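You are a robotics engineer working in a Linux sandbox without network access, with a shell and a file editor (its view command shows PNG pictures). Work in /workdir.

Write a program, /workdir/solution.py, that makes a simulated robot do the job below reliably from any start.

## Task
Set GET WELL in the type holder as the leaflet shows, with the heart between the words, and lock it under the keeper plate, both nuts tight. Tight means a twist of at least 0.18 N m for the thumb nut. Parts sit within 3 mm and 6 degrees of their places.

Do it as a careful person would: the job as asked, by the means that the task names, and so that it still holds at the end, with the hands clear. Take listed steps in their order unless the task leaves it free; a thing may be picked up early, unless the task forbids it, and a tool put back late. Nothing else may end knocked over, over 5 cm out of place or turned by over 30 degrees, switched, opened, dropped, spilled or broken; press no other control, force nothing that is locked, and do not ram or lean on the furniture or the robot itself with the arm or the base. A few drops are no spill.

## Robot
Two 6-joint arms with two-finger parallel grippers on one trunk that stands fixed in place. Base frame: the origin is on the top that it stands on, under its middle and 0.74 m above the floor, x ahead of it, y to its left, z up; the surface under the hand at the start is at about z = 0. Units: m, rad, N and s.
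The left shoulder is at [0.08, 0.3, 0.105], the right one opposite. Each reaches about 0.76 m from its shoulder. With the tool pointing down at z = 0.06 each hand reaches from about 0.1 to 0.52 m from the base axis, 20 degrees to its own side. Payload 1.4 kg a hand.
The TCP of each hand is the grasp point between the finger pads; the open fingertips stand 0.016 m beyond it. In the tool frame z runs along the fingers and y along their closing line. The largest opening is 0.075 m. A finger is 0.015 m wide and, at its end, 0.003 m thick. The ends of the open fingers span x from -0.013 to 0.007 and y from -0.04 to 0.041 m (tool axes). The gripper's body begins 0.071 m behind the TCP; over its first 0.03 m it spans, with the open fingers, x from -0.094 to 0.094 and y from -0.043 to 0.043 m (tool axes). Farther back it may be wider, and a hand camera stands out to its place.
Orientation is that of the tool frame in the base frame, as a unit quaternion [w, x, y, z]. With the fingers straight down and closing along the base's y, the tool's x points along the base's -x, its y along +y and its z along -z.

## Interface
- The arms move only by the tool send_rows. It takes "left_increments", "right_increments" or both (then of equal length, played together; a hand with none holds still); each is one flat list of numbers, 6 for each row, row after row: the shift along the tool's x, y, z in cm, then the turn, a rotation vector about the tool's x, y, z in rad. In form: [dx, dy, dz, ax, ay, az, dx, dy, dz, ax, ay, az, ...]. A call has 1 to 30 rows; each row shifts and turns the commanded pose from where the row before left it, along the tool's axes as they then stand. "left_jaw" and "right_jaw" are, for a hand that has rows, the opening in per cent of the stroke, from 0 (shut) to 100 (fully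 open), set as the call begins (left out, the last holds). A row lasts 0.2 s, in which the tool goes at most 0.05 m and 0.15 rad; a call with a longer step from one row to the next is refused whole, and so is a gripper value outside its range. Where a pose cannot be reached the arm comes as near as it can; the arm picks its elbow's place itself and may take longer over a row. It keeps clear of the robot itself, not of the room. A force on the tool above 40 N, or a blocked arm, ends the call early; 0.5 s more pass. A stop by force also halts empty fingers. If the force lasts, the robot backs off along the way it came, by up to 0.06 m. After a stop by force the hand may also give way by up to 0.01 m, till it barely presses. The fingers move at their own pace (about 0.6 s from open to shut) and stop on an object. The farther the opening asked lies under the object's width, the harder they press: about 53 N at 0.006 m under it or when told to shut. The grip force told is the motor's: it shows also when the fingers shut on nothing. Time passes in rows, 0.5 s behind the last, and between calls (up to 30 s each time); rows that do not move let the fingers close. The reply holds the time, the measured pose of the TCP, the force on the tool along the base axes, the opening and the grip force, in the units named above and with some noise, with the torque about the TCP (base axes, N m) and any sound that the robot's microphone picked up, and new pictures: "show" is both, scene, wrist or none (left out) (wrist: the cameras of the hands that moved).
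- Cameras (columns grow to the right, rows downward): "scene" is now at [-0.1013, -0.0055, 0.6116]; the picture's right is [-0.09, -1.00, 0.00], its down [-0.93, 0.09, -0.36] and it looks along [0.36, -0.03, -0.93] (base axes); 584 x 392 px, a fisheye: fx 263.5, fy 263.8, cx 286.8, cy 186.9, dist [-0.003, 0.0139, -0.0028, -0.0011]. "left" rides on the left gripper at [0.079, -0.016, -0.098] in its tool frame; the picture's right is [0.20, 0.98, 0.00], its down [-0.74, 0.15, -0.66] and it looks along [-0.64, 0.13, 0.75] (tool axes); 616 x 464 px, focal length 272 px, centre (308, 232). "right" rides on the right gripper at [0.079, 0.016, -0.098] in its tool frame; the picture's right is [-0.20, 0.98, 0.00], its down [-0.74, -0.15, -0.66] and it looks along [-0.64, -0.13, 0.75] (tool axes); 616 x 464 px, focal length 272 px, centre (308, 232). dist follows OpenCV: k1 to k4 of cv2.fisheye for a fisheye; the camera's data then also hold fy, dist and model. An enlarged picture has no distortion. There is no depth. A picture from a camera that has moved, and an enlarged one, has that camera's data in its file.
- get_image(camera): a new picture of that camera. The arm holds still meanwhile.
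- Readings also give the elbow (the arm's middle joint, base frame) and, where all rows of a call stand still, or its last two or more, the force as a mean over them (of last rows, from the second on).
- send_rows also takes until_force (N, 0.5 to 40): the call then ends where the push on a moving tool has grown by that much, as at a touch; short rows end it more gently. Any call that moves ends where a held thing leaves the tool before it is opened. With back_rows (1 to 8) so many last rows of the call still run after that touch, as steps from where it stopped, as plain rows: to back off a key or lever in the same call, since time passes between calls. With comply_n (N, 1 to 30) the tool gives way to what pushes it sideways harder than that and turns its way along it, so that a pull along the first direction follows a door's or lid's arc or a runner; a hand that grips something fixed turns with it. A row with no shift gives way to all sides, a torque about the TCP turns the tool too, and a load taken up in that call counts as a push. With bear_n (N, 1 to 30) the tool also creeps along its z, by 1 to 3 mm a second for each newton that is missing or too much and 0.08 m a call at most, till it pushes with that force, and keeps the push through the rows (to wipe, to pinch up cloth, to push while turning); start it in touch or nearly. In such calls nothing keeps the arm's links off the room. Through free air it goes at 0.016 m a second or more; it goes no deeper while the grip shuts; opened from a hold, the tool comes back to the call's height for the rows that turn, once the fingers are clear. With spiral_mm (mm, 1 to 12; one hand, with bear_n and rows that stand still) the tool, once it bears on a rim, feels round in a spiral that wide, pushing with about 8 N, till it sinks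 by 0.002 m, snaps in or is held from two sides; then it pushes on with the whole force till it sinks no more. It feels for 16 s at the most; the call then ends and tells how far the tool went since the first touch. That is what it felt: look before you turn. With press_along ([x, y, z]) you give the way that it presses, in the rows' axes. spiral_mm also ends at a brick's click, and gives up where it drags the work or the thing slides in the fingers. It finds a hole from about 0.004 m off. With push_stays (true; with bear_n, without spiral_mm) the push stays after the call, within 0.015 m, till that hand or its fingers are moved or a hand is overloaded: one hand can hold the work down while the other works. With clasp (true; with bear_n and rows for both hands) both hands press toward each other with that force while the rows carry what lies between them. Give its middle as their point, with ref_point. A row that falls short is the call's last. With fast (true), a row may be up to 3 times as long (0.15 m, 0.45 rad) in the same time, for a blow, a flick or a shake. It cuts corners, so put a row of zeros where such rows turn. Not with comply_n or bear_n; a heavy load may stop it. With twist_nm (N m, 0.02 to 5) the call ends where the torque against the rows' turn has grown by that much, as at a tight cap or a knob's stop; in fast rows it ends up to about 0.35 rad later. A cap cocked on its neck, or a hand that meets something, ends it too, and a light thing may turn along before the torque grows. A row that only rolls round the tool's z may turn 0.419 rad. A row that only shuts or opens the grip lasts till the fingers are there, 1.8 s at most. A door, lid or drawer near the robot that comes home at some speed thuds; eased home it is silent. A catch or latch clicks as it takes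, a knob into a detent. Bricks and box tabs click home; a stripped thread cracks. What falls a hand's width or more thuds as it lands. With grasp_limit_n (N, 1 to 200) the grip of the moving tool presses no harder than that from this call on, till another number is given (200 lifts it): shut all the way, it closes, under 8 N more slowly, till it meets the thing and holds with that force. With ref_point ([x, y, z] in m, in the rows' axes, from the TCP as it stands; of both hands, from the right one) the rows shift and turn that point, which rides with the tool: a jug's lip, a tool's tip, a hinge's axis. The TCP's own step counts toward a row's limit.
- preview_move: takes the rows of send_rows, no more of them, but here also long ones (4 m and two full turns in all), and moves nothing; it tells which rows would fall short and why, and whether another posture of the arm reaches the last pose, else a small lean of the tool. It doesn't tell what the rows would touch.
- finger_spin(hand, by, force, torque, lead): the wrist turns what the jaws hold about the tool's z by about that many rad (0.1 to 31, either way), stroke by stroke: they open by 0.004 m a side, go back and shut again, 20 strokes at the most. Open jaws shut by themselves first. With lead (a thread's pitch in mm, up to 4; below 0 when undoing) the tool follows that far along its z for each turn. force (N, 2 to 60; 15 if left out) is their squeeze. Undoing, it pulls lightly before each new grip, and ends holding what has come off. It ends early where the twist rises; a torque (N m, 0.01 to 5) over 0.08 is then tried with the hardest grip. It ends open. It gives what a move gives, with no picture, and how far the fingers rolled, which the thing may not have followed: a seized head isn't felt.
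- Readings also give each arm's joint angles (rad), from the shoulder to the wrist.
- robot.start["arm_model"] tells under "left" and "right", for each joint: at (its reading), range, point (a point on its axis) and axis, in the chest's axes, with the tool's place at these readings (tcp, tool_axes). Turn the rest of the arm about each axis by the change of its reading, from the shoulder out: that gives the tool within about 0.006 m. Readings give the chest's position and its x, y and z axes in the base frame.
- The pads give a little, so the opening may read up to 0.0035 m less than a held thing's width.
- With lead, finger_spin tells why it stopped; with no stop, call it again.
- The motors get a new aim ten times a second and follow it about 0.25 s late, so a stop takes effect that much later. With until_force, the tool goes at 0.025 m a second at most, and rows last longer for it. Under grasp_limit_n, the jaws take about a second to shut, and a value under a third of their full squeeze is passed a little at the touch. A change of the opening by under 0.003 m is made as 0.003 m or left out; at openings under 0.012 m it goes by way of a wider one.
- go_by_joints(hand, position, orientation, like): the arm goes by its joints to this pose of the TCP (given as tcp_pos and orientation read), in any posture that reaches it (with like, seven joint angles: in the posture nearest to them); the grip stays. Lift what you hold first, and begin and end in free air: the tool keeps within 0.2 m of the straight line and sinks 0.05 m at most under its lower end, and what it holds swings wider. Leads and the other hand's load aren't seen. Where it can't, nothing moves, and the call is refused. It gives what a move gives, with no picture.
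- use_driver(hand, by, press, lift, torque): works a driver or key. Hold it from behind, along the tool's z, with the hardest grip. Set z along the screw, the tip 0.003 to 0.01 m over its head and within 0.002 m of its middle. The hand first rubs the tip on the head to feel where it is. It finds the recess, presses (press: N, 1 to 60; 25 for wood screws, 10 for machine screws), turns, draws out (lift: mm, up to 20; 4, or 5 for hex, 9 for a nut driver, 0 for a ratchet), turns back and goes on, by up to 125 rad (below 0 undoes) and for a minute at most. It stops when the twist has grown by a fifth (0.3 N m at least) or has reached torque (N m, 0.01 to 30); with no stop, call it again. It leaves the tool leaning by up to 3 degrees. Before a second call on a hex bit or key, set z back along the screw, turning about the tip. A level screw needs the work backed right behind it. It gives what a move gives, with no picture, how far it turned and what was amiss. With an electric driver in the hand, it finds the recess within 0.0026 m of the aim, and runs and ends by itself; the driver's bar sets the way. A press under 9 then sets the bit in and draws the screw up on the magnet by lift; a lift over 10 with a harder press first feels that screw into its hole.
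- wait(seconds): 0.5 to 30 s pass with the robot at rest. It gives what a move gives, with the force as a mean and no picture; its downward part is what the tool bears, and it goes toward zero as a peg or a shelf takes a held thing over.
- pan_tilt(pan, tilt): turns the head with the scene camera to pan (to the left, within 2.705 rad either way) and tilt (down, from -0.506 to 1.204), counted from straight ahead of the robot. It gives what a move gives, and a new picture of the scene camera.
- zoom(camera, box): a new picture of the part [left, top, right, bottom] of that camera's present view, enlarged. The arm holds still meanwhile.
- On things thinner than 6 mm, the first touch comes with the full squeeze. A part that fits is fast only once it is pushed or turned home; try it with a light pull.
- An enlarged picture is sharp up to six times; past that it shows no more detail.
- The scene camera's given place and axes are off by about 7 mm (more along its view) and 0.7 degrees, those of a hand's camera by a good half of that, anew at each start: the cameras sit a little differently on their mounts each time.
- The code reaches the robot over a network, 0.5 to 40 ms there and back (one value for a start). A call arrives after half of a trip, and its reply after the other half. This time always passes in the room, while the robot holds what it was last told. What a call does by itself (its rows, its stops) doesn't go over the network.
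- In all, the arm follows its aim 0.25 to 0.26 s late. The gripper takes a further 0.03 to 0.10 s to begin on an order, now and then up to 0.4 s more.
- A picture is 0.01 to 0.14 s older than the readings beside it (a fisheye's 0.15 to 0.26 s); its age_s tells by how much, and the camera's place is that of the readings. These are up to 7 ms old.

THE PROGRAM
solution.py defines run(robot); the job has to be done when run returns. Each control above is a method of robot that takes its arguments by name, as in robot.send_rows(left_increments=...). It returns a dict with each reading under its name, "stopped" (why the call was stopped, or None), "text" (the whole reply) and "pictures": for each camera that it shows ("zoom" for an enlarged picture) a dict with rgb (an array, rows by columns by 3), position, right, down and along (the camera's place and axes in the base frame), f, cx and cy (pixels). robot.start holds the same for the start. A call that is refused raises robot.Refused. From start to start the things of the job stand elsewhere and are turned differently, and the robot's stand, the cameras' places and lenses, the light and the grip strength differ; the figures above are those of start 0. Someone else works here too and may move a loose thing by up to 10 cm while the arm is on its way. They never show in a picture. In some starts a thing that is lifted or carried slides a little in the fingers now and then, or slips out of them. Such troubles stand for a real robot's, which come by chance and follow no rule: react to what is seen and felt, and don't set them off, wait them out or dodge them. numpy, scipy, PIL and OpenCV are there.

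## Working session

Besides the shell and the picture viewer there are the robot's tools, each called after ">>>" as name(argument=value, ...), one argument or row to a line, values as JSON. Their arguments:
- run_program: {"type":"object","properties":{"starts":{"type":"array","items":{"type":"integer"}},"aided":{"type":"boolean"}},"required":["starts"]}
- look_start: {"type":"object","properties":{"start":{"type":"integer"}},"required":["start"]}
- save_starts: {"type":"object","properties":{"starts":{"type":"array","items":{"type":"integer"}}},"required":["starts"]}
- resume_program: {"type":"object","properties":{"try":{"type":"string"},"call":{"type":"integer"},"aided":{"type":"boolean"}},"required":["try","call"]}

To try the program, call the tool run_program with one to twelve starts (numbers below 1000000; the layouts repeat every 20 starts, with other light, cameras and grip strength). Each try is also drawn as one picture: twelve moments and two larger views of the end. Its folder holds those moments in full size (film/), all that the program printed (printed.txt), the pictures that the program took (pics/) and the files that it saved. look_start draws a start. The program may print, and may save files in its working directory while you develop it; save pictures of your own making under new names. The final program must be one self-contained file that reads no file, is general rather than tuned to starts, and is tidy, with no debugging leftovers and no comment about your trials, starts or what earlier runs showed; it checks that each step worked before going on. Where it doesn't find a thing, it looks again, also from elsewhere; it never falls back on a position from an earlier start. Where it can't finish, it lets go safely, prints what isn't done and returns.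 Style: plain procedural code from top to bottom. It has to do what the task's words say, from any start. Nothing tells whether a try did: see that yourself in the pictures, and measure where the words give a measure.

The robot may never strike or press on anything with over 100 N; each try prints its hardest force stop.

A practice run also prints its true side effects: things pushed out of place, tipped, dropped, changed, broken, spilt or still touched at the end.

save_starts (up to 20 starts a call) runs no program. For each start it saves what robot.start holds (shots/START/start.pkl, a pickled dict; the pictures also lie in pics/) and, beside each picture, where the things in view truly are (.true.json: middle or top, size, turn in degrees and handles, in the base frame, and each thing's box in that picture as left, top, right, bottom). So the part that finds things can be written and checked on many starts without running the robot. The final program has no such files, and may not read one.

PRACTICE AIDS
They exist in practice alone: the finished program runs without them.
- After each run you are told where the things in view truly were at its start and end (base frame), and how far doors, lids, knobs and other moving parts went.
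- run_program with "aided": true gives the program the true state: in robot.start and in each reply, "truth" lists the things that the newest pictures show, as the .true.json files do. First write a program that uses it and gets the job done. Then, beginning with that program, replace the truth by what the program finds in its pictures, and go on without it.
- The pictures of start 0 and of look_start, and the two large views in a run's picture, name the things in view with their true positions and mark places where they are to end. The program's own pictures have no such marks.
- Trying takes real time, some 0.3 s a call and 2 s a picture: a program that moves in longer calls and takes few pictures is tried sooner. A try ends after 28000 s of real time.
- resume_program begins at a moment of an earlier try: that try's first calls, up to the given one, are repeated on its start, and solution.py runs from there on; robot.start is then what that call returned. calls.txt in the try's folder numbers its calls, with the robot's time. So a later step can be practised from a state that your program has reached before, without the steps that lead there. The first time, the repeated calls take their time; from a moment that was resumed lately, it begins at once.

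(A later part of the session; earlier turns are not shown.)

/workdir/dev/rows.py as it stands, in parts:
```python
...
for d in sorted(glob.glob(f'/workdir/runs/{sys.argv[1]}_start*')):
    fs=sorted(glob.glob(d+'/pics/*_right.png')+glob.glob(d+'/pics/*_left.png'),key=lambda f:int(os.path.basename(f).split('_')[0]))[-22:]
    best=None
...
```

View /tmp/a.png

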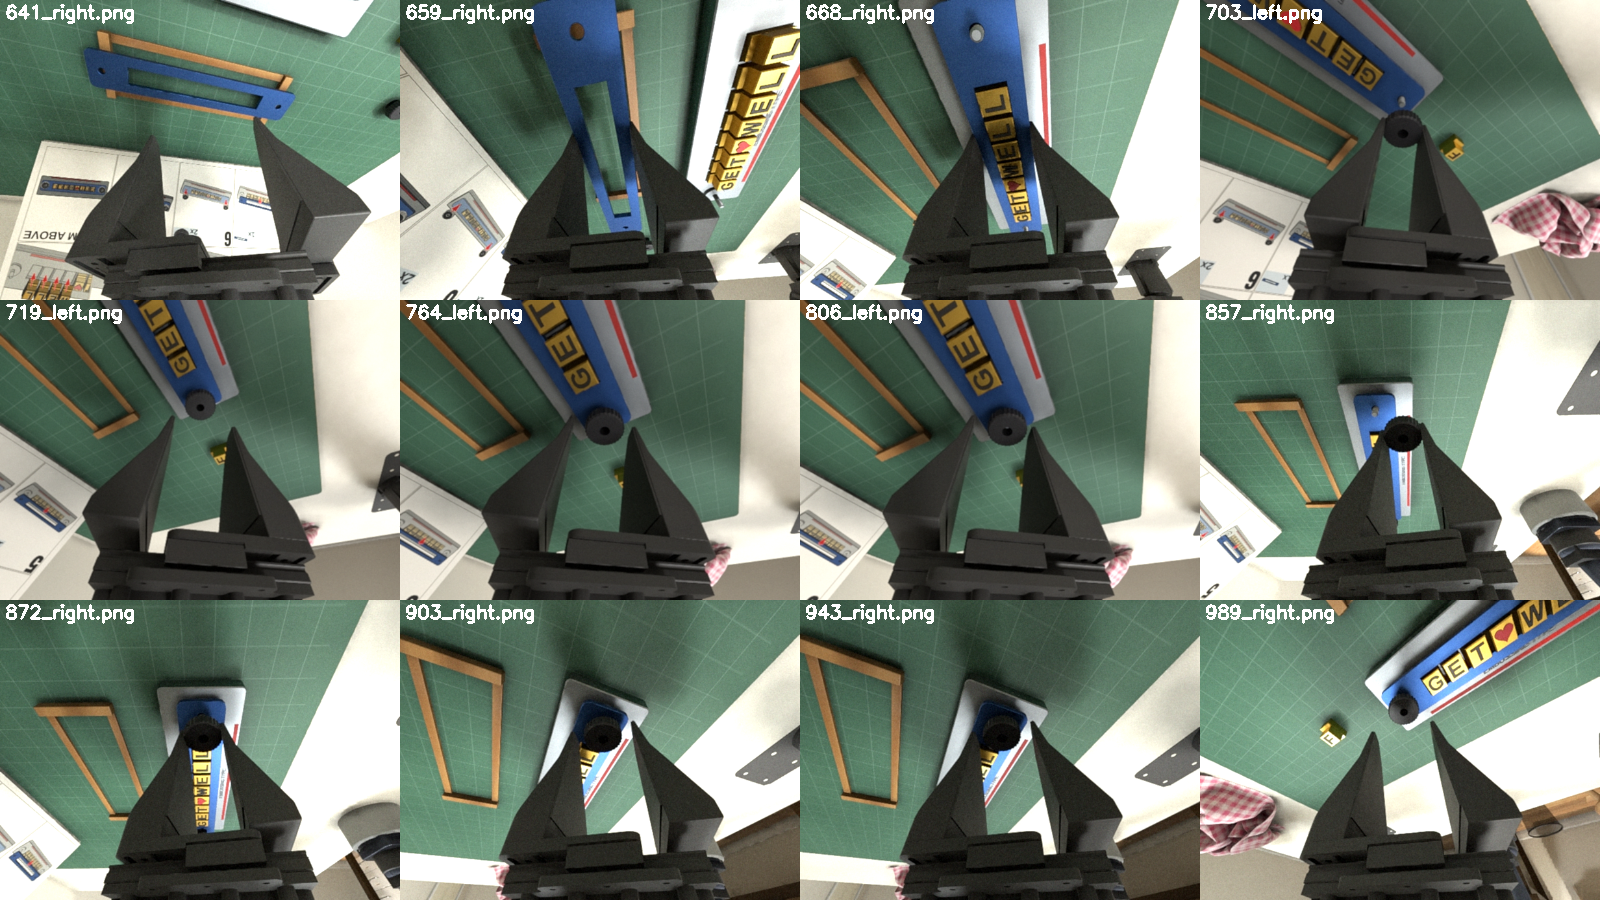

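View /tmp/b.png

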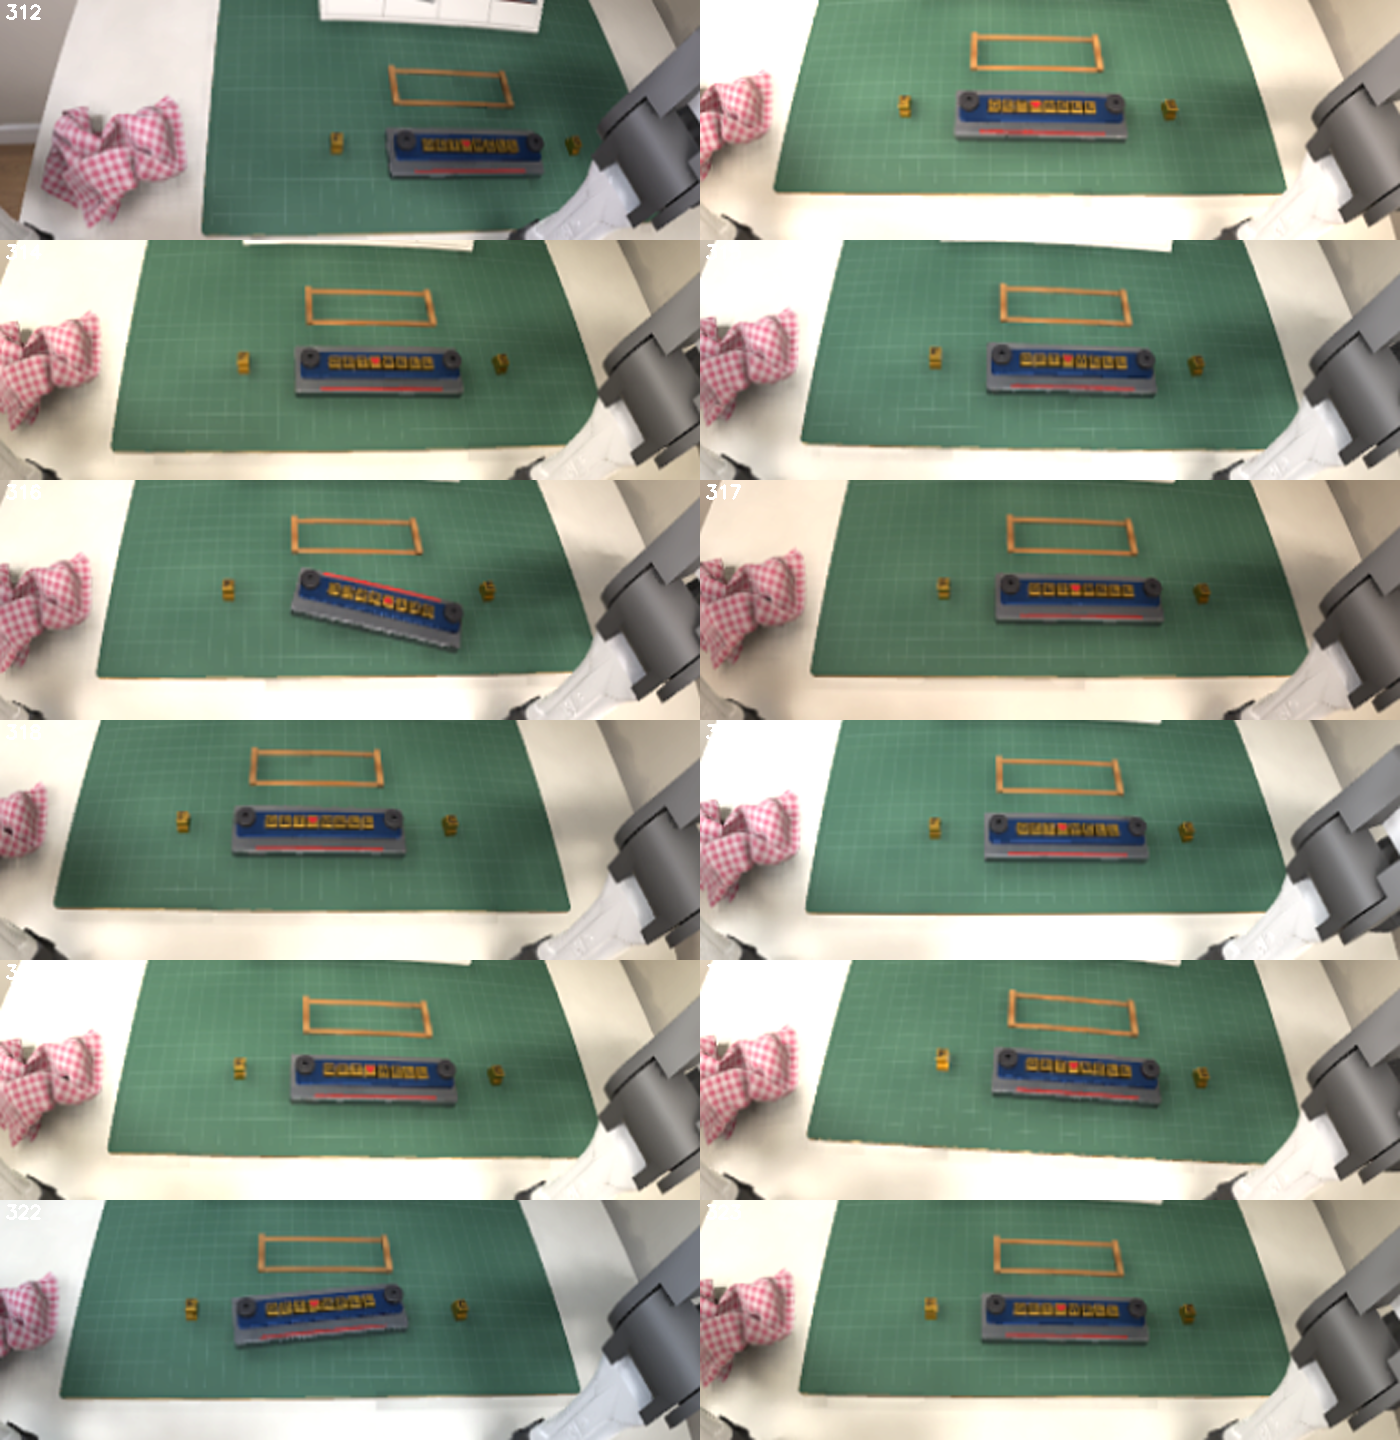

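>>> run_program(
  starts=[324,325,326,327,328,329,330,331,447,565,672,796],
)

```text
start 324: the program ran to its end; ended at 1581 s after 1014 calls; force stops 0; side effects: none; picture: runs/041_start324/film.png
truly, at the start (base frame, m): type holder middle [0.305, -0.13, 0.026], turned -90.0 degrees; letter g block middle [0.369, 0.229, 0.019], turned 49.0 degrees; letter e block middle [0.469, -0.409, 0.019], turned 58.0 degrees; letter t block middle [0.411, 0.083, 0.019], turned 51.0 degrees; letter w block middle [0.412, -0.286, 0.019], turned -171.0 degrees; letter e block middle [0.474, 0.19, 0.019], turned -179.0 degrees; letter l block middle [0.502, 0.084, 0.019], turned 16.0 degrees; keeper plate middle [0.425, -0.13, 0.018], turned -90.0 degrees; thumb nut middle [0.395, 0.14, 0.015], turned -90.0 degrees; thumb nut middle [0.399, -0.389, 0.015], turned 39.0 degrees; letter c block middle [0.32, -0.33, 0.019], turned -83.0 degrees; gingham middle [0.298, 0.414, 0.024], its own corners [[0.328, 0.511, 0.003], [0.226, 0.451, 0.001], [0.268, 0.474, 0.027], [0.417, 0.331, 0.001]], 22% lying open; plate rest middle [0.425, -0.13, 0.011], turned -90.0 degrees; project board middle [0.475, -0.13, 0.003], turned -90.0 degrees; letter f block middle [0.32, 0.07, 0.019], turned -90.0 degrees; leaflet middle [0.656, -0.13, 0.139], turned -90.0 degrees
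truly, at the end (base frame, m): type holder middle [0.305, -0.13, 0.026], turned -90.0 degrees; letter g block middle [0.305, -0.061, 0.029], turned -90.0 degrees; letter e block middle [0.305, -0.159, 0.029], turned -90.0 degrees; letter t block middle [0.305, -0.101, 0.029], turned -90.0 degrees; heart block middle [0.305, -0.12, 0.029], turned -90.0 degrees; letter w block middle [0.305, -0.14, 0.029], turned -90.0 degrees; letter e block middle [0.305, -0.081, 0.029], turned -90.0 degrees; letter l block middle [0.305, -0.179, 0.029], turned -90.0 degrees; letter l block middle [0.305, -0.198, 0.029], turned -90.0 degrees; keeper plate middle [0.304, -0.13, 0.031], turned -90.0 degrees; thumb nut middle [0.305, -0.026, 0.043], turned -72.0 degrees; thumb nut middle [0.305, -0.234, 0.043], turned 30.0 degrees; gingham middle [0.298, 0.414, 0.024], its own corners [[0.328, 0.511, 0.003], [0.226, 0.451, 0.001], [0.268, 0.474, 0.027], [0.417, 0.331, 0.001]], 22% lying open; letter c block middle [0.32, -0.33, 0.019], turned -83.0 degrees
Trying the L in pocket 7 again, as the right arm stopped: out of reach.
GET WELL is set, with the heart between the words, and both nuts are tight.

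start 325: the program ran to its end; ended at 1288 s after 842 calls; force stops 0; side effects: none; picture: runs/041_start325/film.png
truly, at the start (base frame, m): type holder middle [0.305, -0.23, 0.026], turned -90.0 degrees; letter g block middle [0.24, 0.096, 0.019], turned 101.0 degrees; letter e block middle [0.226, -0.513, 0.019], turned 111.0 degrees; letter t block middle [0.452, 0.106, 0.019], turned 155.0 degrees; heart block middle [0.454, -0.537, 0.019], turned -58.0 degrees; letter w block middle [0.413, -0.374, 0.019], turned 73.0 degrees; letter e block middle [0.323, -0.064, 0.019], turned 58.0 degrees; letter l block middle [0.354, -0.571, 0.019], turned 159.0 degrees; letter l block middle [0.252, -0.032, 0.019], turned 118.0 degrees; keeper plate middle [0.425, -0.23, 0.018], turned -90.0 degrees; thumb nut middle [0.395, 0.04, 0.015], turned -90.0 degrees; thumb nut middle [0.395, -0.5, 0.015], turned -90.0 degrees; plate rest middle [0.425, -0.23, 0.011], turned -90.0 degrees; gingham middle [0.298, 0.314, 0.024], its own corners [[0.328, 0.411, 0.003], [0.226, 0.351, 0.001], [0.268, 0.374, 0.027], [0.417, 0.231, 0.001]], 22% lying open; project board middle [0.475, -0.23, 0.003], turned -90.0 degrees; letter c block middle [0.32, -0.43, 0.019], turned -83.0 degrees
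truly, at the end (base frame, m): type holder middle [0.304, -0.229, 0.026], turned -90.0 degrees; letter g block middle [0.304, -0.161, 0.029], turned -90.0 degrees; letter e block middle [0.304, -0.259, 0.029], turned -91.0 degrees; letter t block middle [0.305, -0.2, 0.029], turned -90.0 degrees; heart block middle [0.305, -0.219, 0.029], turned -91.0 degrees; letter w block middle [0.304, -0.239, 0.029], turned -91.0 degrees; letter e block middle [0.305, -0.18, 0.029], turned -90.0 degrees; letter l block middle [0.304, -0.298, 0.029], turned -90.0 degrees; letter l block middle [0.304, -0.278, 0.029], turned -90.0 degrees; keeper plate middle [0.304, -0.229, 0.031], turned -90.0 degrees; thumb nut middle [0.305, -0.125, 0.043], turned 50.0 degrees; thumb nut middle [0.304, -0.333, 0.043], turned -92.0 degrees; letter c block middle [0.32, -0.43, 0.019], turned -83.0 degrees; gingham middle [0.298, 0.314, 0.024], its own corners [[0.328, 0.411, 0.003], [0.226, 0.351, 0.001], [0.268, 0.374, 0.027], [0.417, 0.231, 0.001]], 22% lying open; plate rest middle [0.425, -0.23, 0.011], turned -90.0 degrees; project board middle [0.475, -0.23, 0.003], turned -90.0 degrees
Trying the T in pocket 3 again, as something lies on the spot that seemed free.
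Trying the left nut again, as the right arm stopped: stopped in row 5 (right hand): the held thing left the tool; the commanded pose is now the measured one.
GET WELL is set, with the heart between the words, and both nuts are tight.

start 326: the program ran to its end; ended at 1208 s after 769 calls; force stops 0; side effects: none; picture: runs/041_start326/film.png
truly, at the start (base frame, m): type holder middle [0.294, -0.201, 0.026], turned 103.0 degrees; letter g block middle [0.124, 0.055, 0.013], turned 87.0 degrees; letter e block middle [0.266, -0.461, 0.019], turned -139.0 degrees; letter t block middle [0.201, 0.103, 0.019], turned 128.0 degrees; heart block middle [0.272, -0.512, 0.019], turned -80.0 degrees; letter w block middle [0.486, -0.212, 0.019], turned 83.0 degrees; letter e block middle [0.311, 0.028, 0.019], turned -165.0 degrees; letter l block middle [0.269, -0.568, 0.019], turned 56.0 degrees; letter l block middle [0.367, 0.113, 0.019], turned -138.0 degrees; keeper plate middle [0.425, -0.23, 0.018], turned -90.0 degrees; thumb nut middle [0.395, 0.04, 0.015], turned -90.0 degrees; thumb nut middle [0.395, -0.5, 0.015], turned -90.0 degrees; plate rest middle [0.425, -0.23, 0.011], turned -90.0 degrees; gingham middle [0.298, 0.314, 0.024], its own corners [[0.328, 0.411, 0.003], [0.226, 0.351, 0.001], [0.268, 0.374, 0.027], [0.417, 0.231, 0.001]], 22% lying open; project board middle [0.475, -0.23, 0.003], turned -90.0 degrees; letter c block middle [0.32, -0.43, 0.019], turned -83.0 degrees
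truly, at the end (base frame, m): type holder middle [0.294, -0.201, 0.026], turned 102.0 degrees; letter g block middle [0.309, -0.268, 0.029], turned 102.0 degrees; letter e block middle [0.305, -0.249, 0.029], turned 103.0 degrees; letter t block middle [0.301, -0.229, 0.029], turned 102.0 degrees; heart block middle [0.296, -0.21, 0.029], turned 102.0 degrees; letter e block middle [0.287, -0.172, 0.029], turned 102.0 degrees; letter l block middle [0.279, -0.133, 0.029], turned 102.0 degrees; letter l block middle [0.283, -0.153, 0.029], turned 102.0 degrees; keeper plate middle [0.294, -0.201, 0.031], turned 102.0 degrees; thumb nut middle [0.271, -0.099, 0.043], turned -38.0 degrees; thumb nut middle [0.316, -0.302, 0.043], turned 95.0 degrees; letter c block middle [0.32, -0.43, 0.019], turned -83.0 degrees; gingham middle [0.298, 0.314, 0.024], its own corners [[0.328, 0.411, 0.003], [0.226, 0.351, 0.001], [0.268, 0.374, 0.027], [0.417, 0.231, 0.001]], 22% lying open; plate rest middle [0.425, -0.23, 0.011], turned -90.0 degrees
GET WELL is set, with the heart between the words, and both nuts are tight.

start 327: the program ran to its end; ended at 1696 s after 1217 calls; force stops 0; side effects: none; picture: runs/041_start327/film.png
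truly, at the start (base frame, m): type holder middle [0.302, -0.135, 0.026], turned -91.0 degrees; letter g block middle [0.196, 0.183, 0.019], turned -62.0 degrees; letter e block middle [0.351, -0.498, 0.019], turned -171.0 degrees; letter t block middle [0.251, 0.181, 0.019], turned -80.0 degrees; heart block middle [0.467, -0.42, 0.019], turned -83.0 degrees; letter w block middle [0.502, -0.348, 0.019], turned -86.0 degrees; letter e block middle [0.224, 0.079, 0.019], turned 58.0 degrees; letter l block middle [0.317, 0.214, 0.019], turned 150.0 degrees; keeper plate middle [0.422, -0.136, 0.018], turned -91.0 degrees; thumb nut middle [0.376, 0.151, 0.015], turned 41.0 degrees; thumb nut middle [0.38, -0.39, 0.015], turned -47.0 degrees; letter c block middle [0.314, -0.335, 0.019], turned -84.0 degrees; gingham middle [0.298, 0.414, 0.024], its own corners [[0.328, 0.511, 0.003], [0.226, 0.451, 0.001], [0.268, 0.474, 0.027], [0.417, 0.331, 0.001]], 22% lying open; plate rest middle [0.422, -0.136, 0.011], turned -91.0 degrees; project board middle [0.472, -0.137, 0.003], turned -91.0 degrees; letter f block middle [0.32, 0.065, 0.019], turned -91.0 degrees
truly, at the end (base frame, m): type holder middle [0.3, -0.135, 0.026], turned -91.0 degrees; letter g block middle [0.302, -0.066, 0.029], turned -91.0 degrees; letter t block middle [0.301, -0.105, 0.029], turned -91.0 degrees; heart block middle [0.3, -0.125, 0.029], turned -91.0 degrees; letter e block middle [0.301, -0.086, 0.029], turned -92.0 degrees; letter l block middle [0.298, -0.203, 0.029], turned -92.0 degrees; keeper plate middle [0.3, -0.135, 0.031], turned -91.0 degrees; thumb nut middle [0.303, -0.031, 0.043], turned 80.0 degrees; thumb nut middle [0.297, -0.239, 0.043], turned -22.0 degrees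; gingham middle [0.298, 0.414, 0.024], its own corners [[0.328, 0.511, 0.003], [0.226, 0.451, 0.001], [0.268, 0.474, 0.027], [0.417, 0.331, 0.001]], 22% lying open; letter c block middle [0.314, -0.335, 0.019], turned -84.0 degrees
GET WELL is set, with the heart between the words, and both nuts are tight.

start 328: the program ran to its end; ended at 1659 s after 1035 calls; force stops 0; side effects: none; picture: runs/041_start328/film.png
truly, at the start (base frame, m): type holder middle [0.309, -0.176, 0.026], turned -97.0 degrees; letter g block middle [0.194, 0.214, 0.019], turned 112.0 degrees; letter e block middle [0.358, -0.463, 0.019], turned -79.0 degrees; letter t block middle [0.143, 0.051, 0.013], turned -54.0 degrees; letter w block middle [0.5, -0.338, 0.019], turned -147.0 degrees; letter e block middle [0.168, 0.142, 0.008], turned -30.0 degrees; letter l block middle [0.324, 0.023, 0.019], turned -86.0 degrees; keeper plate middle [0.425, -0.13, 0.018], turned -90.0 degrees; thumb nut middle [0.395, 0.14, 0.015], turned -90.0 degrees; thumb nut middle [0.395, -0.4, 0.015], turned -90.0 degrees; letter c block middle [0.32, -0.33, 0.019], turned -83.0 degrees; gingham middle [0.298, 0.414, 0.024], its own corners [[0.328, 0.511, 0.003], [0.226, 0.451, 0.001], [0.268, 0.474, 0.027], [0.417, 0.331, 0.001]], 22% lying open; plate rest middle [0.425, -0.13, 0.011], turned -90.0 degrees; project board middle [0.475, -0.13, 0.003], turned -90.0 degrees; letter f block middle [0.32, 0.07, 0.019], turned -90.0 degrees; leaflet middle [0.656, -0.13, 0.139], turned -90.0 degrees
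truly, at the end (base frame, m): type holder middle [0.309, -0.175, 0.026], turned -97.0 degrees; letter g block middle [0.317, -0.107, 0.029], turned -97.0 degrees; letter e block middle [0.315, -0.126, 0.029], turned -97.0 degrees; heart block middle [0.311, -0.165, 0.029], turned -97.0 degrees; letter w block middle [0.308, -0.185, 0.029], turned -97.0 degrees; letter e block middle [0.306, -0.204, 0.029], turned -97.0 degrees; letter l block middle [0.304, -0.224, 0.029], turned -97.0 degrees; letter l block middle [0.302, -0.243, 0.029], turned -97.0 degrees; keeper plate middle [0.309, -0.176, 0.031], turned -97.0 degrees; thumb nut middle [0.321, -0.072, 0.043], turned -110.0 degrees; thumb nut middle [0.297, -0.279, 0.043], turned -79.0 degrees; gingham middle [0.298, 0.414, 0.024], its own corners [[0.328, 0.511, 0.003], [0.226, 0.451, 0.001], [0.268, 0.474, 0.027], [0.417, 0.331, 0.001]], 22% lying open; letter c block middle [0.32, -0.33, 0.019], turned -83.0 degrees
Trying the E in pocket 6 again, as the left arm stopped: out of reach.
Trying the E in pocket 6 again, as the left arm stopped: out of reach.
Trying the L in pocket 7 again, as the right arm stopped: out of reach.
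GET WELL is set, with the heart between the words, and both nuts are tight.

start 329: the program ran to its end; ended at 1699 s after 1113 calls; force stops 0; side effects: none; picture: runs/041_start329/film.png
truly, at the start (base frame, m): type holder middle [0.299, -0.056, 0.026], turned 93.0 degrees; letter g block middle [0.481, 0.188, 0.019], turned 9.0 degrees; letter e block middle [0.248, -0.341, 0.019], turned -53.0 degrees; letter t block middle [0.24, 0.308, 0.019], turned -27.0 degrees; heart block middle [0.192, -0.298, 0.019], turned -71.0 degrees; letter w block middle [0.498, -0.102, 0.019], turned 81.0 degrees; letter e block middle [0.195, 0.241, 0.019], turned -35.0 degrees; letter l block middle [0.284, -0.395, 0.019], turned 168.0 degrees; letter l block middle [0.395, 0.288, 0.019], turned -37.0 degrees; keeper plate middle [0.408, -0.037, 0.018], turned -90.0 degrees; thumb nut middle [0.379, 0.233, 0.015], turned -90.0 degrees; thumb nut middle [0.39, -0.316, 0.015], turned -114.0 degrees; letter c block middle [0.303, -0.237, 0.019], turned -83.0 degrees; letter f block middle [0.304, 0.163, 0.019], turned -90.0 degrees; gingham middle [0.298, 0.514, 0.024], its own corners [[0.328, 0.611, 0.003], [0.226, 0.551, 0.001], [0.268, 0.574, 0.027], [0.417, 0.431, 0.001]], 22% lying open; plate rest middle [0.408, -0.037, 0.011], turned -90.0 degrees
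truly, at the end (base frame, m): type holder middle [0.299, -0.056, 0.026], turned 93.0 degrees; letter e block middle [0.301, -0.105, 0.029], turned 93.0 degrees; letter t block middle [0.3, -0.085, 0.029], turned 93.0 degrees; letter e block middle [0.297, -0.026, 0.029], turned 93.0 degrees; letter l block middle [0.295, 0.013, 0.029], turned 93.0 degrees; letter l block middle [0.296, -0.007, 0.029], turned 93.0 degrees; keeper plate middle [0.299, -0.056, 0.031], turned -87.0 degrees; thumb nut middle [0.293, 0.048, 0.043], turned -74.0 degrees; thumb nut middle [0.305, -0.16, 0.043], turned -77.0 degrees; gingham middle [0.298, 0.514, 0.024], its own corners [[0.328, 0.611, 0.003], [0.226, 0.551, 0.001], [0.268, 0.574, 0.027], [0.417, 0.431, 0.001]], 22% lying open; letter c block middle [0.305, -0.239, 0.019], turned -83.0 degrees; letter f block middle [0.304, 0.163, 0.019], turned -90.0 degrees
Trying the W in pocket 5 again, as the right arm stopped: stopped in row 5 (right hand): the held thing left the tool; the commanded pose is now the measured one.
Trying the W in pocket 5 again, as the right arm stopped: stopped in row 5 (right hand): the held thing left the tool; the commanded pose is now the measured one.
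Trying the L in pocket 8 again, as the right arm stopped: stopped in row 5 (right hand): the held thing left the tool; the commanded pose is now the measured one.
GET WELL is set, with the heart between the words, and both nuts are tight.

start 330: the program ran to its end; ended at 1835 s after 1228 calls; force stops 0; side effects: none; picture: runs/041_start330/film.png
truly, at the start (base frame, m): type holder middle [0.236, -0.177, 0.026], turned -82.0 degrees; letter g block middle [0.166, 0.108, 0.019], turned -9.0 degrees; letter e block middle [0.283, -0.428, 0.019], turned -84.0 degrees; letter t block middle [0.124, 0.146, 0.017], turned -71.0 degrees; letter w block middle [0.469, -0.13, 0.019], turned 120.0 degrees; letter e block middle [0.413, 0.184, 0.019], turned 46.0 degrees; letter l block middle [0.343, -0.469, 0.019], turned 159.0 degrees; letter l block middle [0.312, 0.187, 0.019], turned -64.0 degrees; keeper plate middle [0.373, -0.141, 0.018], turned -89.0 degrees; thumb nut middle [0.337, 0.128, 0.015], turned -89.0 degrees; thumb nut middle [0.349, -0.411, 0.015], turned -89.0 degrees; letter c block middle [0.273, -0.343, 0.019], turned -82.0 degrees; plate rest middle [0.373, -0.141, 0.011], turned -89.0 degrees; project board middle [0.423, -0.14, 0.003], turned -89.0 degrees; gingham middle [0.248, 0.414, 0.024], its own corners [[0.278, 0.511, 0.003], [0.176, 0.451, 0.001], [0.218, 0.474, 0.027], [0.367, 0.331, 0.001]], 22% lying open; leaflet middle [0.604, -0.136, 0.139], turned -89.0 degrees
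truly, at the end (base frame, m): type holder middle [0.236, -0.177, 0.026], turned -82.0 degrees; letter g block middle [0.227, -0.108, 0.029], turned -82.0 degrees; letter e block middle [0.229, -0.128, 0.029], turned -82.0 degrees; letter t block middle [0.232, -0.147, 0.029], turned -82.0 degrees; heart block middle [0.235, -0.167, 0.029], turned -82.0 degrees; letter w block middle [0.238, -0.186, 0.029], turned -82.0 degrees; letter e block middle [0.24, -0.206, 0.029], turned -82.0 degrees; letter l block middle [0.243, -0.225, 0.029], turned -82.0 degrees; letter l block middle [0.245, -0.244, 0.029], turned -82.0 degrees; keeper plate middle [0.236, -0.177, 0.031], turned -82.0 degrees; thumb nut middle [0.222, -0.074, 0.043], turned 0.0 degrees; thumb nut middle [0.251, -0.279, 0.043], turned -70.0 degrees; gingham middle [0.248, 0.414, 0.024], its own corners [[0.278, 0.511, 0.003], [0.176, 0.451, 0.001], [0.218, 0.474, 0.027], [0.367, 0.331, 0.001]], 22% lying open; letter c block middle [0.273, -0.343, 0.019], turned -82.0 degrees
Trying the G in pocket 1 again, as the right arm stopped: stopped in row 6 (right hand): the held thing left the tool; the commanded pose is now the measured one.
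Trying the E in pocket 2 again, as the right arm stopped: stopped in row 8 (right hand): the held thing left the tool; the commanded pose is now the measured one.
Trying the T in pocket 3 again, as the right arm stopped: stopped in row 13 (right hand): the held thing left the tool; the commanded pose is now the measured one.
Trying the T in pocket 3 again, as the right arm stopped: stopped in row 5 (right hand): the held thing left the tool; the commanded pose is now the measured one.
Trying the heart in pocket 4 again, as the right arm stopped: stopped in row 7 (right hand): the held thing left the tool; the commanded pose is now the measured one.
Trying the L in pocket 7 again, as the right arm stopped: stopped in row 12 (right hand): the held thing left the tool; the commanded pose is now the measured one.
Trying the keeper plate again, as the right arm stopped: stopped in row 7 (right hand): the held thing left the tool; the commanded pose is now the measured one.
GET WELL is set, with the heart between the words, and both nuts are tight.

start 331: the program ran to its end; ended at 1153 s after 783 calls; force stops 0; side effects: none; picture: runs/041_start331/film.png
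truly, at the start (base frame, m): type holder middle [0.305, -0.23, 0.026], turned -90.0 degrees; letter g block middle [0.288, 0.096, 0.019], turned -166.0 degrees; letter e block middle [0.356, -0.568, 0.019], turned -162.0 degrees; letter t block middle [0.324, -0.066, 0.019], turned -141.0 degrees; heart block middle [0.11, -0.42, 0.013], turned 145.0 degrees; letter w block middle [0.462, -0.412, 0.019], turned 41.0 degrees; letter e block middle [0.365, 0.002, 0.019], turned -76.0 degrees; letter l block middle [0.173, -0.458, 0.013], turned 49.0 degrees; letter l block middle [0.107, -0.041, 0.013], turned 117.0 degrees; keeper plate middle [0.425, -0.23, 0.018], turned -90.0 degrees; thumb nut middle [0.395, 0.04, 0.015], turned -90.0 degrees; thumb nut middle [0.395, -0.5, 0.015], turned -90.0 degrees; plate rest middle [0.425, -0.23, 0.011], turned -90.0 degrees; gingham middle [0.298, 0.314, 0.024], its own corners [[0.328, 0.411, 0.003], [0.226, 0.351, 0.001], [0.268, 0.374, 0.027], [0.417, 0.231, 0.001]], 22% lying open; project board middle [0.475, -0.23, 0.003], turned -90.0 degrees; letter c block middle [0.32, -0.43, 0.019], turned -83.0 degrees
truly, at the end (base frame, m): type holder middle [0.305, -0.229, 0.026], turned -90.0 degrees; letter g block middle [0.305, -0.161, 0.029], turned -90.0 degrees; letter w block middle [0.305, -0.239, 0.029], turned -90.0 degrees; letter e block middle [0.305, -0.181, 0.029], turned -90.0 degrees; letter l block middle [0.305, -0.298, 0.029], turned -90.0 degrees; keeper plate middle [0.305, -0.229, 0.031], turned -90.0 degrees; thumb nut middle [0.305, -0.125, 0.043], turned -82.0 degrees; thumb nut middle [0.305, -0.333, 0.043], turned -92.0 degrees; letter c block middle [0.32, -0.43, 0.019], turned -83.0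 degrees; gingham middle [0.298, 0.314, 0.024], its own corners [[0.328, 0.411, 0.003], [0.226, 0.351, 0.001], [0.268, 0.374, 0.027], [0.417, 0.231, 0.001]], 22% lying open; plate rest middle [0.425, -0.23, 0.011], turned -90.0 degrees
GET WELL is set, with the heart between the words, and both nuts are tight.

start 447: the program ran to its end; ended at 1307 s after 860 calls; force stops 0; side effects: none; picture: runs/041_start447/film.png
truly, at the start (base frame, m): type holder middle [0.302, -0.135, 0.026], turned -91.0 degrees; letter g block middle [0.196, 0.183, 0.019], turned -62.0 degrees; letter e block middle [0.351, -0.498, 0.019], turned -171.0 degrees; letter t block middle [0.251, 0.181, 0.019], turned -80.0 degrees; heart block middle [0.467, -0.42, 0.019], turned -83.0 degrees; letter w block middle [0.502, -0.348, 0.019], turned -86.0 degrees; letter e block middle [0.224, 0.079, 0.019], turned 58.0 degrees; letter l block middle [0.317, 0.214, 0.019], turned 150.0 degrees; keeper plate middle [0.422, -0.136, 0.018], turned -91.0 degrees; thumb nut middle [0.376, 0.151, 0.015], turned 41.0 degrees; thumb nut middle [0.38, -0.39, 0.015], turned -47.0 degrees; letter c block middle [0.314, -0.335, 0.019], turned -84.0 degrees; gingham middle [0.298, 0.414, 0.024], its own corners [[0.328, 0.511, 0.003], [0.226, 0.451, 0.001], [0.268, 0.474, 0.027], [0.417, 0.331, 0.001]], 22% lying open; plate rest middle [0.422, -0.136, 0.011], turned -91.0 degrees; project board middle [0.472, -0.137, 0.003], turned -91.0 degrees; letter f block middle [0.32, 0.065, 0.019], turned -91.0 degrees
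truly, at the end (base frame, m): type holder middle [0.302, -0.135, 0.026], turned -91.0 degrees; letter g block middle [0.303, -0.066, 0.029], turned -91.0 degrees; letter e block middle [0.301, -0.164, 0.029], turned -91.0 degrees; letter t block middle [0.302, -0.105, 0.029], turned -91.0 degrees; heart block middle [0.302, -0.125, 0.029], turned -91.0 degrees; letter w block middle [0.302, -0.144, 0.029], turned -91.0 degrees; letter e block middle [0.303, -0.085, 0.029], turned -91.0 degrees; letter l block middle [0.301, -0.183, 0.029], turned -91.0 degrees; letter l block middle [0.3, -0.203, 0.029], turned -91.0 degrees; keeper plate middle [0.301, -0.135, 0.031], turned -91.0 degrees; thumb nut middle [0.303, -0.031, 0.043], turned 79.0 degrees; thumb nut middle [0.3, -0.239, 0.043], turned -26.0 degrees; gingham middle [0.298, 0.414, 0.024], its own corners [[0.328, 0.511, 0.003], [0.226, 0.451, 0.001], [0.268, 0.474, 0.027], [0.417, 0.331, 0.001]], 22% lying open; letter c block middle [0.314, -0.335, 0.019], turned -84.0 degrees
GET WELL is set, with the heart between the words, and both nuts are tight.

start 565: the program ran to its end; ended at 1227 s after 836 calls; force stops 0; side effects: none; picture: runs/041_start565/film.png
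truly, at the start (base frame, m): type holder middle [0.305, -0.23, 0.026], turned -90.0 degrees; letter g block middle [0.24, 0.096, 0.019], turned 101.0 degrees; letter e block middle [0.226, -0.513, 0.019], turned 111.0 degrees; letter t block middle [0.452, 0.106, 0.019], turned 155.0 degrees; heart block middle [0.454, -0.537, 0.019], turned -58.0 degrees; letter w block middle [0.413, -0.374, 0.019], turned 73.0 degrees; letter e block middle [0.323, -0.064, 0.019], turned 58.0 degrees; letter l block middle [0.354, -0.571, 0.019], turned 159.0 degrees; letter l block middle [0.252, -0.032, 0.019], turned 118.0 degrees; keeper plate middle [0.425, -0.23, 0.018], turned -90.0 degrees; thumb nut middle [0.395, 0.04, 0.015], turned -90.0 degrees; thumb nut middle [0.395, -0.5, 0.015], turned -90.0 degrees; plate rest middle [0.425, -0.23, 0.011], turned -90.0 degrees; gingham middle [0.298, 0.314, 0.024], its own corners [[0.328, 0.411, 0.003], [0.226, 0.351, 0.001], [0.268, 0.374, 0.027], [0.417, 0.231, 0.001]], 22% lying open; project board middle [0.475, -0.23, 0.003], turned -90.0 degrees; letter c block middle [0.32, -0.43, 0.019], turned -83.0 degrees
truly, at the end (base frame, m): type holder middle [0.305, -0.23, 0.026], turned -90.0 degrees; letter g block middle [0.304, -0.161, 0.029], turned -90.0 degrees; letter e block middle [0.304, -0.259, 0.029], turned -90.0 degrees; letter t block middle [0.304, -0.2, 0.029], turned -90.0 degrees; heart block middle [0.305, -0.22, 0.029], turned -90.0 degrees; letter w block middle [0.305, -0.239, 0.029], turned -90.0 degrees; letter e block middle [0.305, -0.181, 0.029], turned -90.0 degrees; letter l block middle [0.305, -0.298, 0.029], turned -90.0 degrees; letter l block middle [0.304, -0.279, 0.029], turned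 -90.0 degrees; keeper plate middle [0.304, -0.23, 0.031], turned -90.0 degrees; thumb nut middle [0.305, -0.126, 0.043], turned 39.0 degrees; thumb nut middle [0.305, -0.334, 0.043], turned -91.0 degrees; letter c block middle [0.32, -0.43, 0.019], turned -83.0 degrees; gingham middle [0.298, 0.314, 0.024], its own corners [[0.328, 0.411, 0.003], [0.226, 0.351, 0.001], [0.268, 0.374, 0.027], [0.417, 0.231, 0.001]], 22% lying open; plate rest middle [0.425, -0.23, 0.011], turned -90.0 degrees; project board middle [0.475, -0.23, 0.003], turned -90.0 degrees
Trying the G in pocket 1 again, as something is in the way of the right hand.
Trying the T in pocket 3 again, as something lies on the spot that seemed free.
GET WELL is set, with the heart between the words, and both nuts are tight.

start 672: the program ran to its end; ended at 1252 s after 773 calls; force stops 0; side effects: none; picture: runs/041_start672/film.png
truly, at the start (base frame, m): type holder middle [0.255, -0.28, 0.026], turned -90.0 degrees; letter g block middle [0.307, 0.088, 0.019], turned -165.0 degrees; letter e block middle [0.032, -0.471, 0.013], turned -178.0 degrees; letter t block middle [0.188, 0.004, 0.019], turned -31.0 degrees; heart block middle [0.241, -0.581, 0.019], turned 86.0 degrees; letter w block middle [0.428, -0.491, 0.019], turned -10.0 degrees; letter e block middle [0.401, 0.06, 0.019], turned 135.0 degrees; letter l block middle [0.292, -0.579, 0.019], turned -23.0 degrees; letter l block middle [0.127, -0.069, 0.015], turned 88.0 degrees; keeper plate middle [0.375, -0.28, 0.018], turned -90.0 degrees; thumb nut middle [0.333, -0.018, 0.015], turned 163.0 degrees; plate rest middle [0.375, -0.28, 0.011], turned -90.0 degrees; project board middle [0.425, -0.28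, 0.003], turned -90.0 degrees; gingham middle [0.248, 0.264, 0.024], its own corners [[0.278, 0.361, 0.003], [0.176, 0.301, 0.001], [0.218, 0.324, 0.027], [0.367, 0.181, 0.001]], 22% lying open; leaflet middle [0.606, -0.28, 0.139], turned -90.0 degrees; letter f block middle [0.27, -0.08, 0.019], turned -90.0 degrees
truly, at the end (base frame, m): type holder middle [0.255, -0.28, 0.026], turned -90.0 degrees; letter g block middle [0.255, -0.211, 0.029], turned -90.0 degrees; letter e block middle [0.255, -0.231, 0.029], turned -90.0 degrees; letter t block middle [0.255, -0.25, 0.029], turned -91.0 degrees; heart block middle [0.255, -0.27, 0.029], turned -90.0 degrees; letter w block middle [0.255, -0.289, 0.029], turned -90.0 degrees; letter e block middle [0.255, -0.309, 0.029], turned -91.0 degrees; letter l block middle [0.255, -0.328, 0.029], turned -90.0 degrees; letter l block middle [0.255, -0.348, 0.029], turned -90.0 degrees; keeper plate middle [0.255, -0.279, 0.031], turned -90.0 degrees; thumb nut middle [0.255, -0.176, 0.043], turned 112.0 degrees; thumb nut middle [0.255, -0.384, 0.043], turned -104.0 degrees; letter c block middle [0.27, -0.48, 0.019], turned -83.0 degrees; gingham middle [0.248, 0.264, 0.024], its own corners [[0.278, 0.361, 0.003], [0.176, 0.301, 0.001], [0.218, 0.324, 0.027], [0.367, 0.181, 0.001]], 22% lying open; plate rest middle [0.375, -0.28, 0.011], turned -90.0 degrees; project board middle [0.425, -0.28, 0.003], turned -90.0 degrees
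Trying the E in pocket 2 again, as something is in the way of the right hand.
GET WELL is set, with the heart between the words, and both nuts are tight.

start 796: the program ran to its end; ended at 1477 s after 943 calls; force stops 0; side effects: none; picture: runs/041_start796/film.png
truly, at the start (base frame, m): type holder middle [0.288, -0.15, 0.026], turned 76.0 degrees; letter g block middle [0.471, 0.102, 0.019], turned -175.0 degrees; letter t block middle [0.178, 0.176, 0.016], turned -55.0 degrees; heart block middle [0.423, -0.475, 0.019], turned -175.0 degrees; letter w block middle [0.364, -0.308, 0.019], turned 80.0 degrees; letter e block middle [0.348, 0.237, 0.019], turned -101.0 degrees; letter l block middle [0.351, -0.486, 0.019], turned 129.0 degrees; letter l block middle [0.152, 0.052, 0.013], turned -91.0 degrees; keeper plate middle [0.425, -0.13, 0.018], turned -90.0 degrees; thumb nut middle [0.382, 0.131, 0.015], turned -122.0 degrees; thumb nut middle [0.395, -0.4, 0.015], turned -90.0 degrees; letter c block middle [0.32, -0.33, 0.019], turned -83.0 degrees; gingham middle [0.298, 0.414, 0.024], its own corners [[0.328, 0.511, 0.003], [0.226, 0.451, 0.001], [0.268, 0.474, 0.027], [0.417, 0.331, 0.001]], 22% lying open; plate rest middle [0.425, -0.13, 0.011], turned -90.0 degrees; project board middle [0.475, -0.13, 0.003], turned -90.0 degrees; letter f block middle [0.32, 0.07, 0.019], turned -90.0 degrees
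truly, at the end (base frame, m): type holder middle [0.288, -0.15, 0.026], turned 76.0 degrees; letter g block middle [0.271, -0.216, 0.029], turned 76.0 degrees; letter e block middle [0.276, -0.197, 0.029], turned 76.0 degrees; letter t block middle [0.281, -0.178, 0.029], turned 76.0 degrees; heart block middle [0.286, -0.159, 0.029], turned 76.0 degrees; letter w block middle [0.291, -0.14, 0.029], turned 75.0 degrees; letter e block middle [0.295, -0.121, 0.029], turned 76.0 degrees; letter l block middle [0.305, -0.083, 0.029], turned 76.0 degrees; letter l block middle [0.3, -0.102, 0.029], turned 76.0 degrees; keeper plate middle [0.288, -0.15, 0.031], turned -104.0 degrees; thumb nut middle [0.314, -0.049, 0.043], turned 138.0 degrees; thumb nut middle [0.262, -0.251, 0.043], turned -68.0 degrees; gingham middle [0.298, 0.414, 0.024], its own corners [[0.328, 0.511, 0.003], [0.226, 0.451, 0.001], [0.268, 0.474, 0.027], [0.417, 0.331, 0.001]], 22% lying open; letter c block middle [0.32, -0.33, 0.019], turned -83.0 degrees
GET WELL is set, with the heart between the words, and both nuts are tight.
```

```bash
cd /workdir; cmp solution.py runs/041_start324/solution.py && cmp solution.py runs/040_start312/solution.py && echo same; python - <<'E'
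import glob,cv2,numpy as np,os
tiles=[]
for s in (326,327,328,329,331):
    d=f'runs/041_start{s}'
    fs=sorted(glob.glob(d+'/pics/*_right.png')+glob.glob(d+'/pics/*_left.png'),key=lambda f:int(os.path.basename(f).split('_')[0]))[-48:]
    r=[]
    for f in fs:
        im=cv2.imread(f);h=cv2.cvtColor(im,cv2.COLOR_BGR2HSV)
        blue=((h[...,0]>100)&(h[...,0]<125)&(h[...,1]>110)&(h[...,2]>30)).astype(np.uint8)
        near=cv2.dilate(blue,np.ones((25,25),np.uint8))>0
        m=((h[...,0]>14)&(h[...,0]<32)&(h[...,1]>100)&(h[...,2]>50)&near)
        r.append((m.sum(),f,im))
    for _,f,im in (max(r[:24],key=lambda x:x[0]),max(r[24:38],key=lambda x:x[0]),r[-1]):
        tiles.append(cv2.putText(cv2.resize(np.clip(im*1.3,0,255).astype(np.uint8),(500,376)),f'{s} '+os.path.basename(f),(5,18),0,.6,(0,0,255),2))
cv2.imwrite('/tmp/a.png',np.vstack([np.hstack(tiles[i:i+3]) for i in range(0,15,3)]))
tiles=[]
for d in sorted(glob.glob('runs/041_start*')):
    im=cv2.imread(sorted(glob.glob(d+'/film/*'))[-1]);h,w=im.shape[:2]
    c=im[int(h*.25):int(h*.56),int(w*.25):int(w*.85)]
    tiles.append(cv2.putText(cv2.resize(np.clip(c*1.3,0,255).astype(np.uint8),(700,240),interpolation=cv2.INTER_CUBIC),d[-3:],(5,18),0,.6,(0,0,255),2))
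cv2.imwrite('/tmp/b.png',np.vstack([np.hstack(tiles[i:i+2]) for i in range(0,12,2)]))
E
for d in runs/04[01]_start*; do echo $d drops $(grep -c "left the tool\|has left the fingers" $d/printed.txt) other $(grep "Trying" $d/printed.txt | grep -vc "left the tool\|has left the fingers"); done
```

```text
same
runs/040_start312 drops 4 other 2
runs/040_start313 drops 0 other 0
runs/040_start314 drops 0 other 0
runs/040_start315 drops 0 other 1
runs/040_start316 drops 0 other 0
runs/040_start317 drops 1 other 0
runs/040_start318 drops 0 other 1
runs/040_start319 drops 0 other 0
runs/040_start320 drops 0 other 0
runs/040_start321 drops 3 other 0
runs/040_start322 drops 1 other 1
runs/040_start323 drops 0 other 0
runs/041_start324 drops 0 other 1
runs/041_start325 drops 1 other 1
runs/041_start326 drops 0 other 0
runs/041_start327 drops 0 other 0
runs/041_start328 drops 0 other 3
runs/041_start329 drops 3 other 0
runs/041_start330 drops 7 other 0
runs/041_start331 drops 0 other 0
runs/041_start447 drops 0 other 0
runs/041_start565 drops 0 other 2
runs/041_start672 drops 0 other 1
runs/041_start796 drops 0 other 0
```

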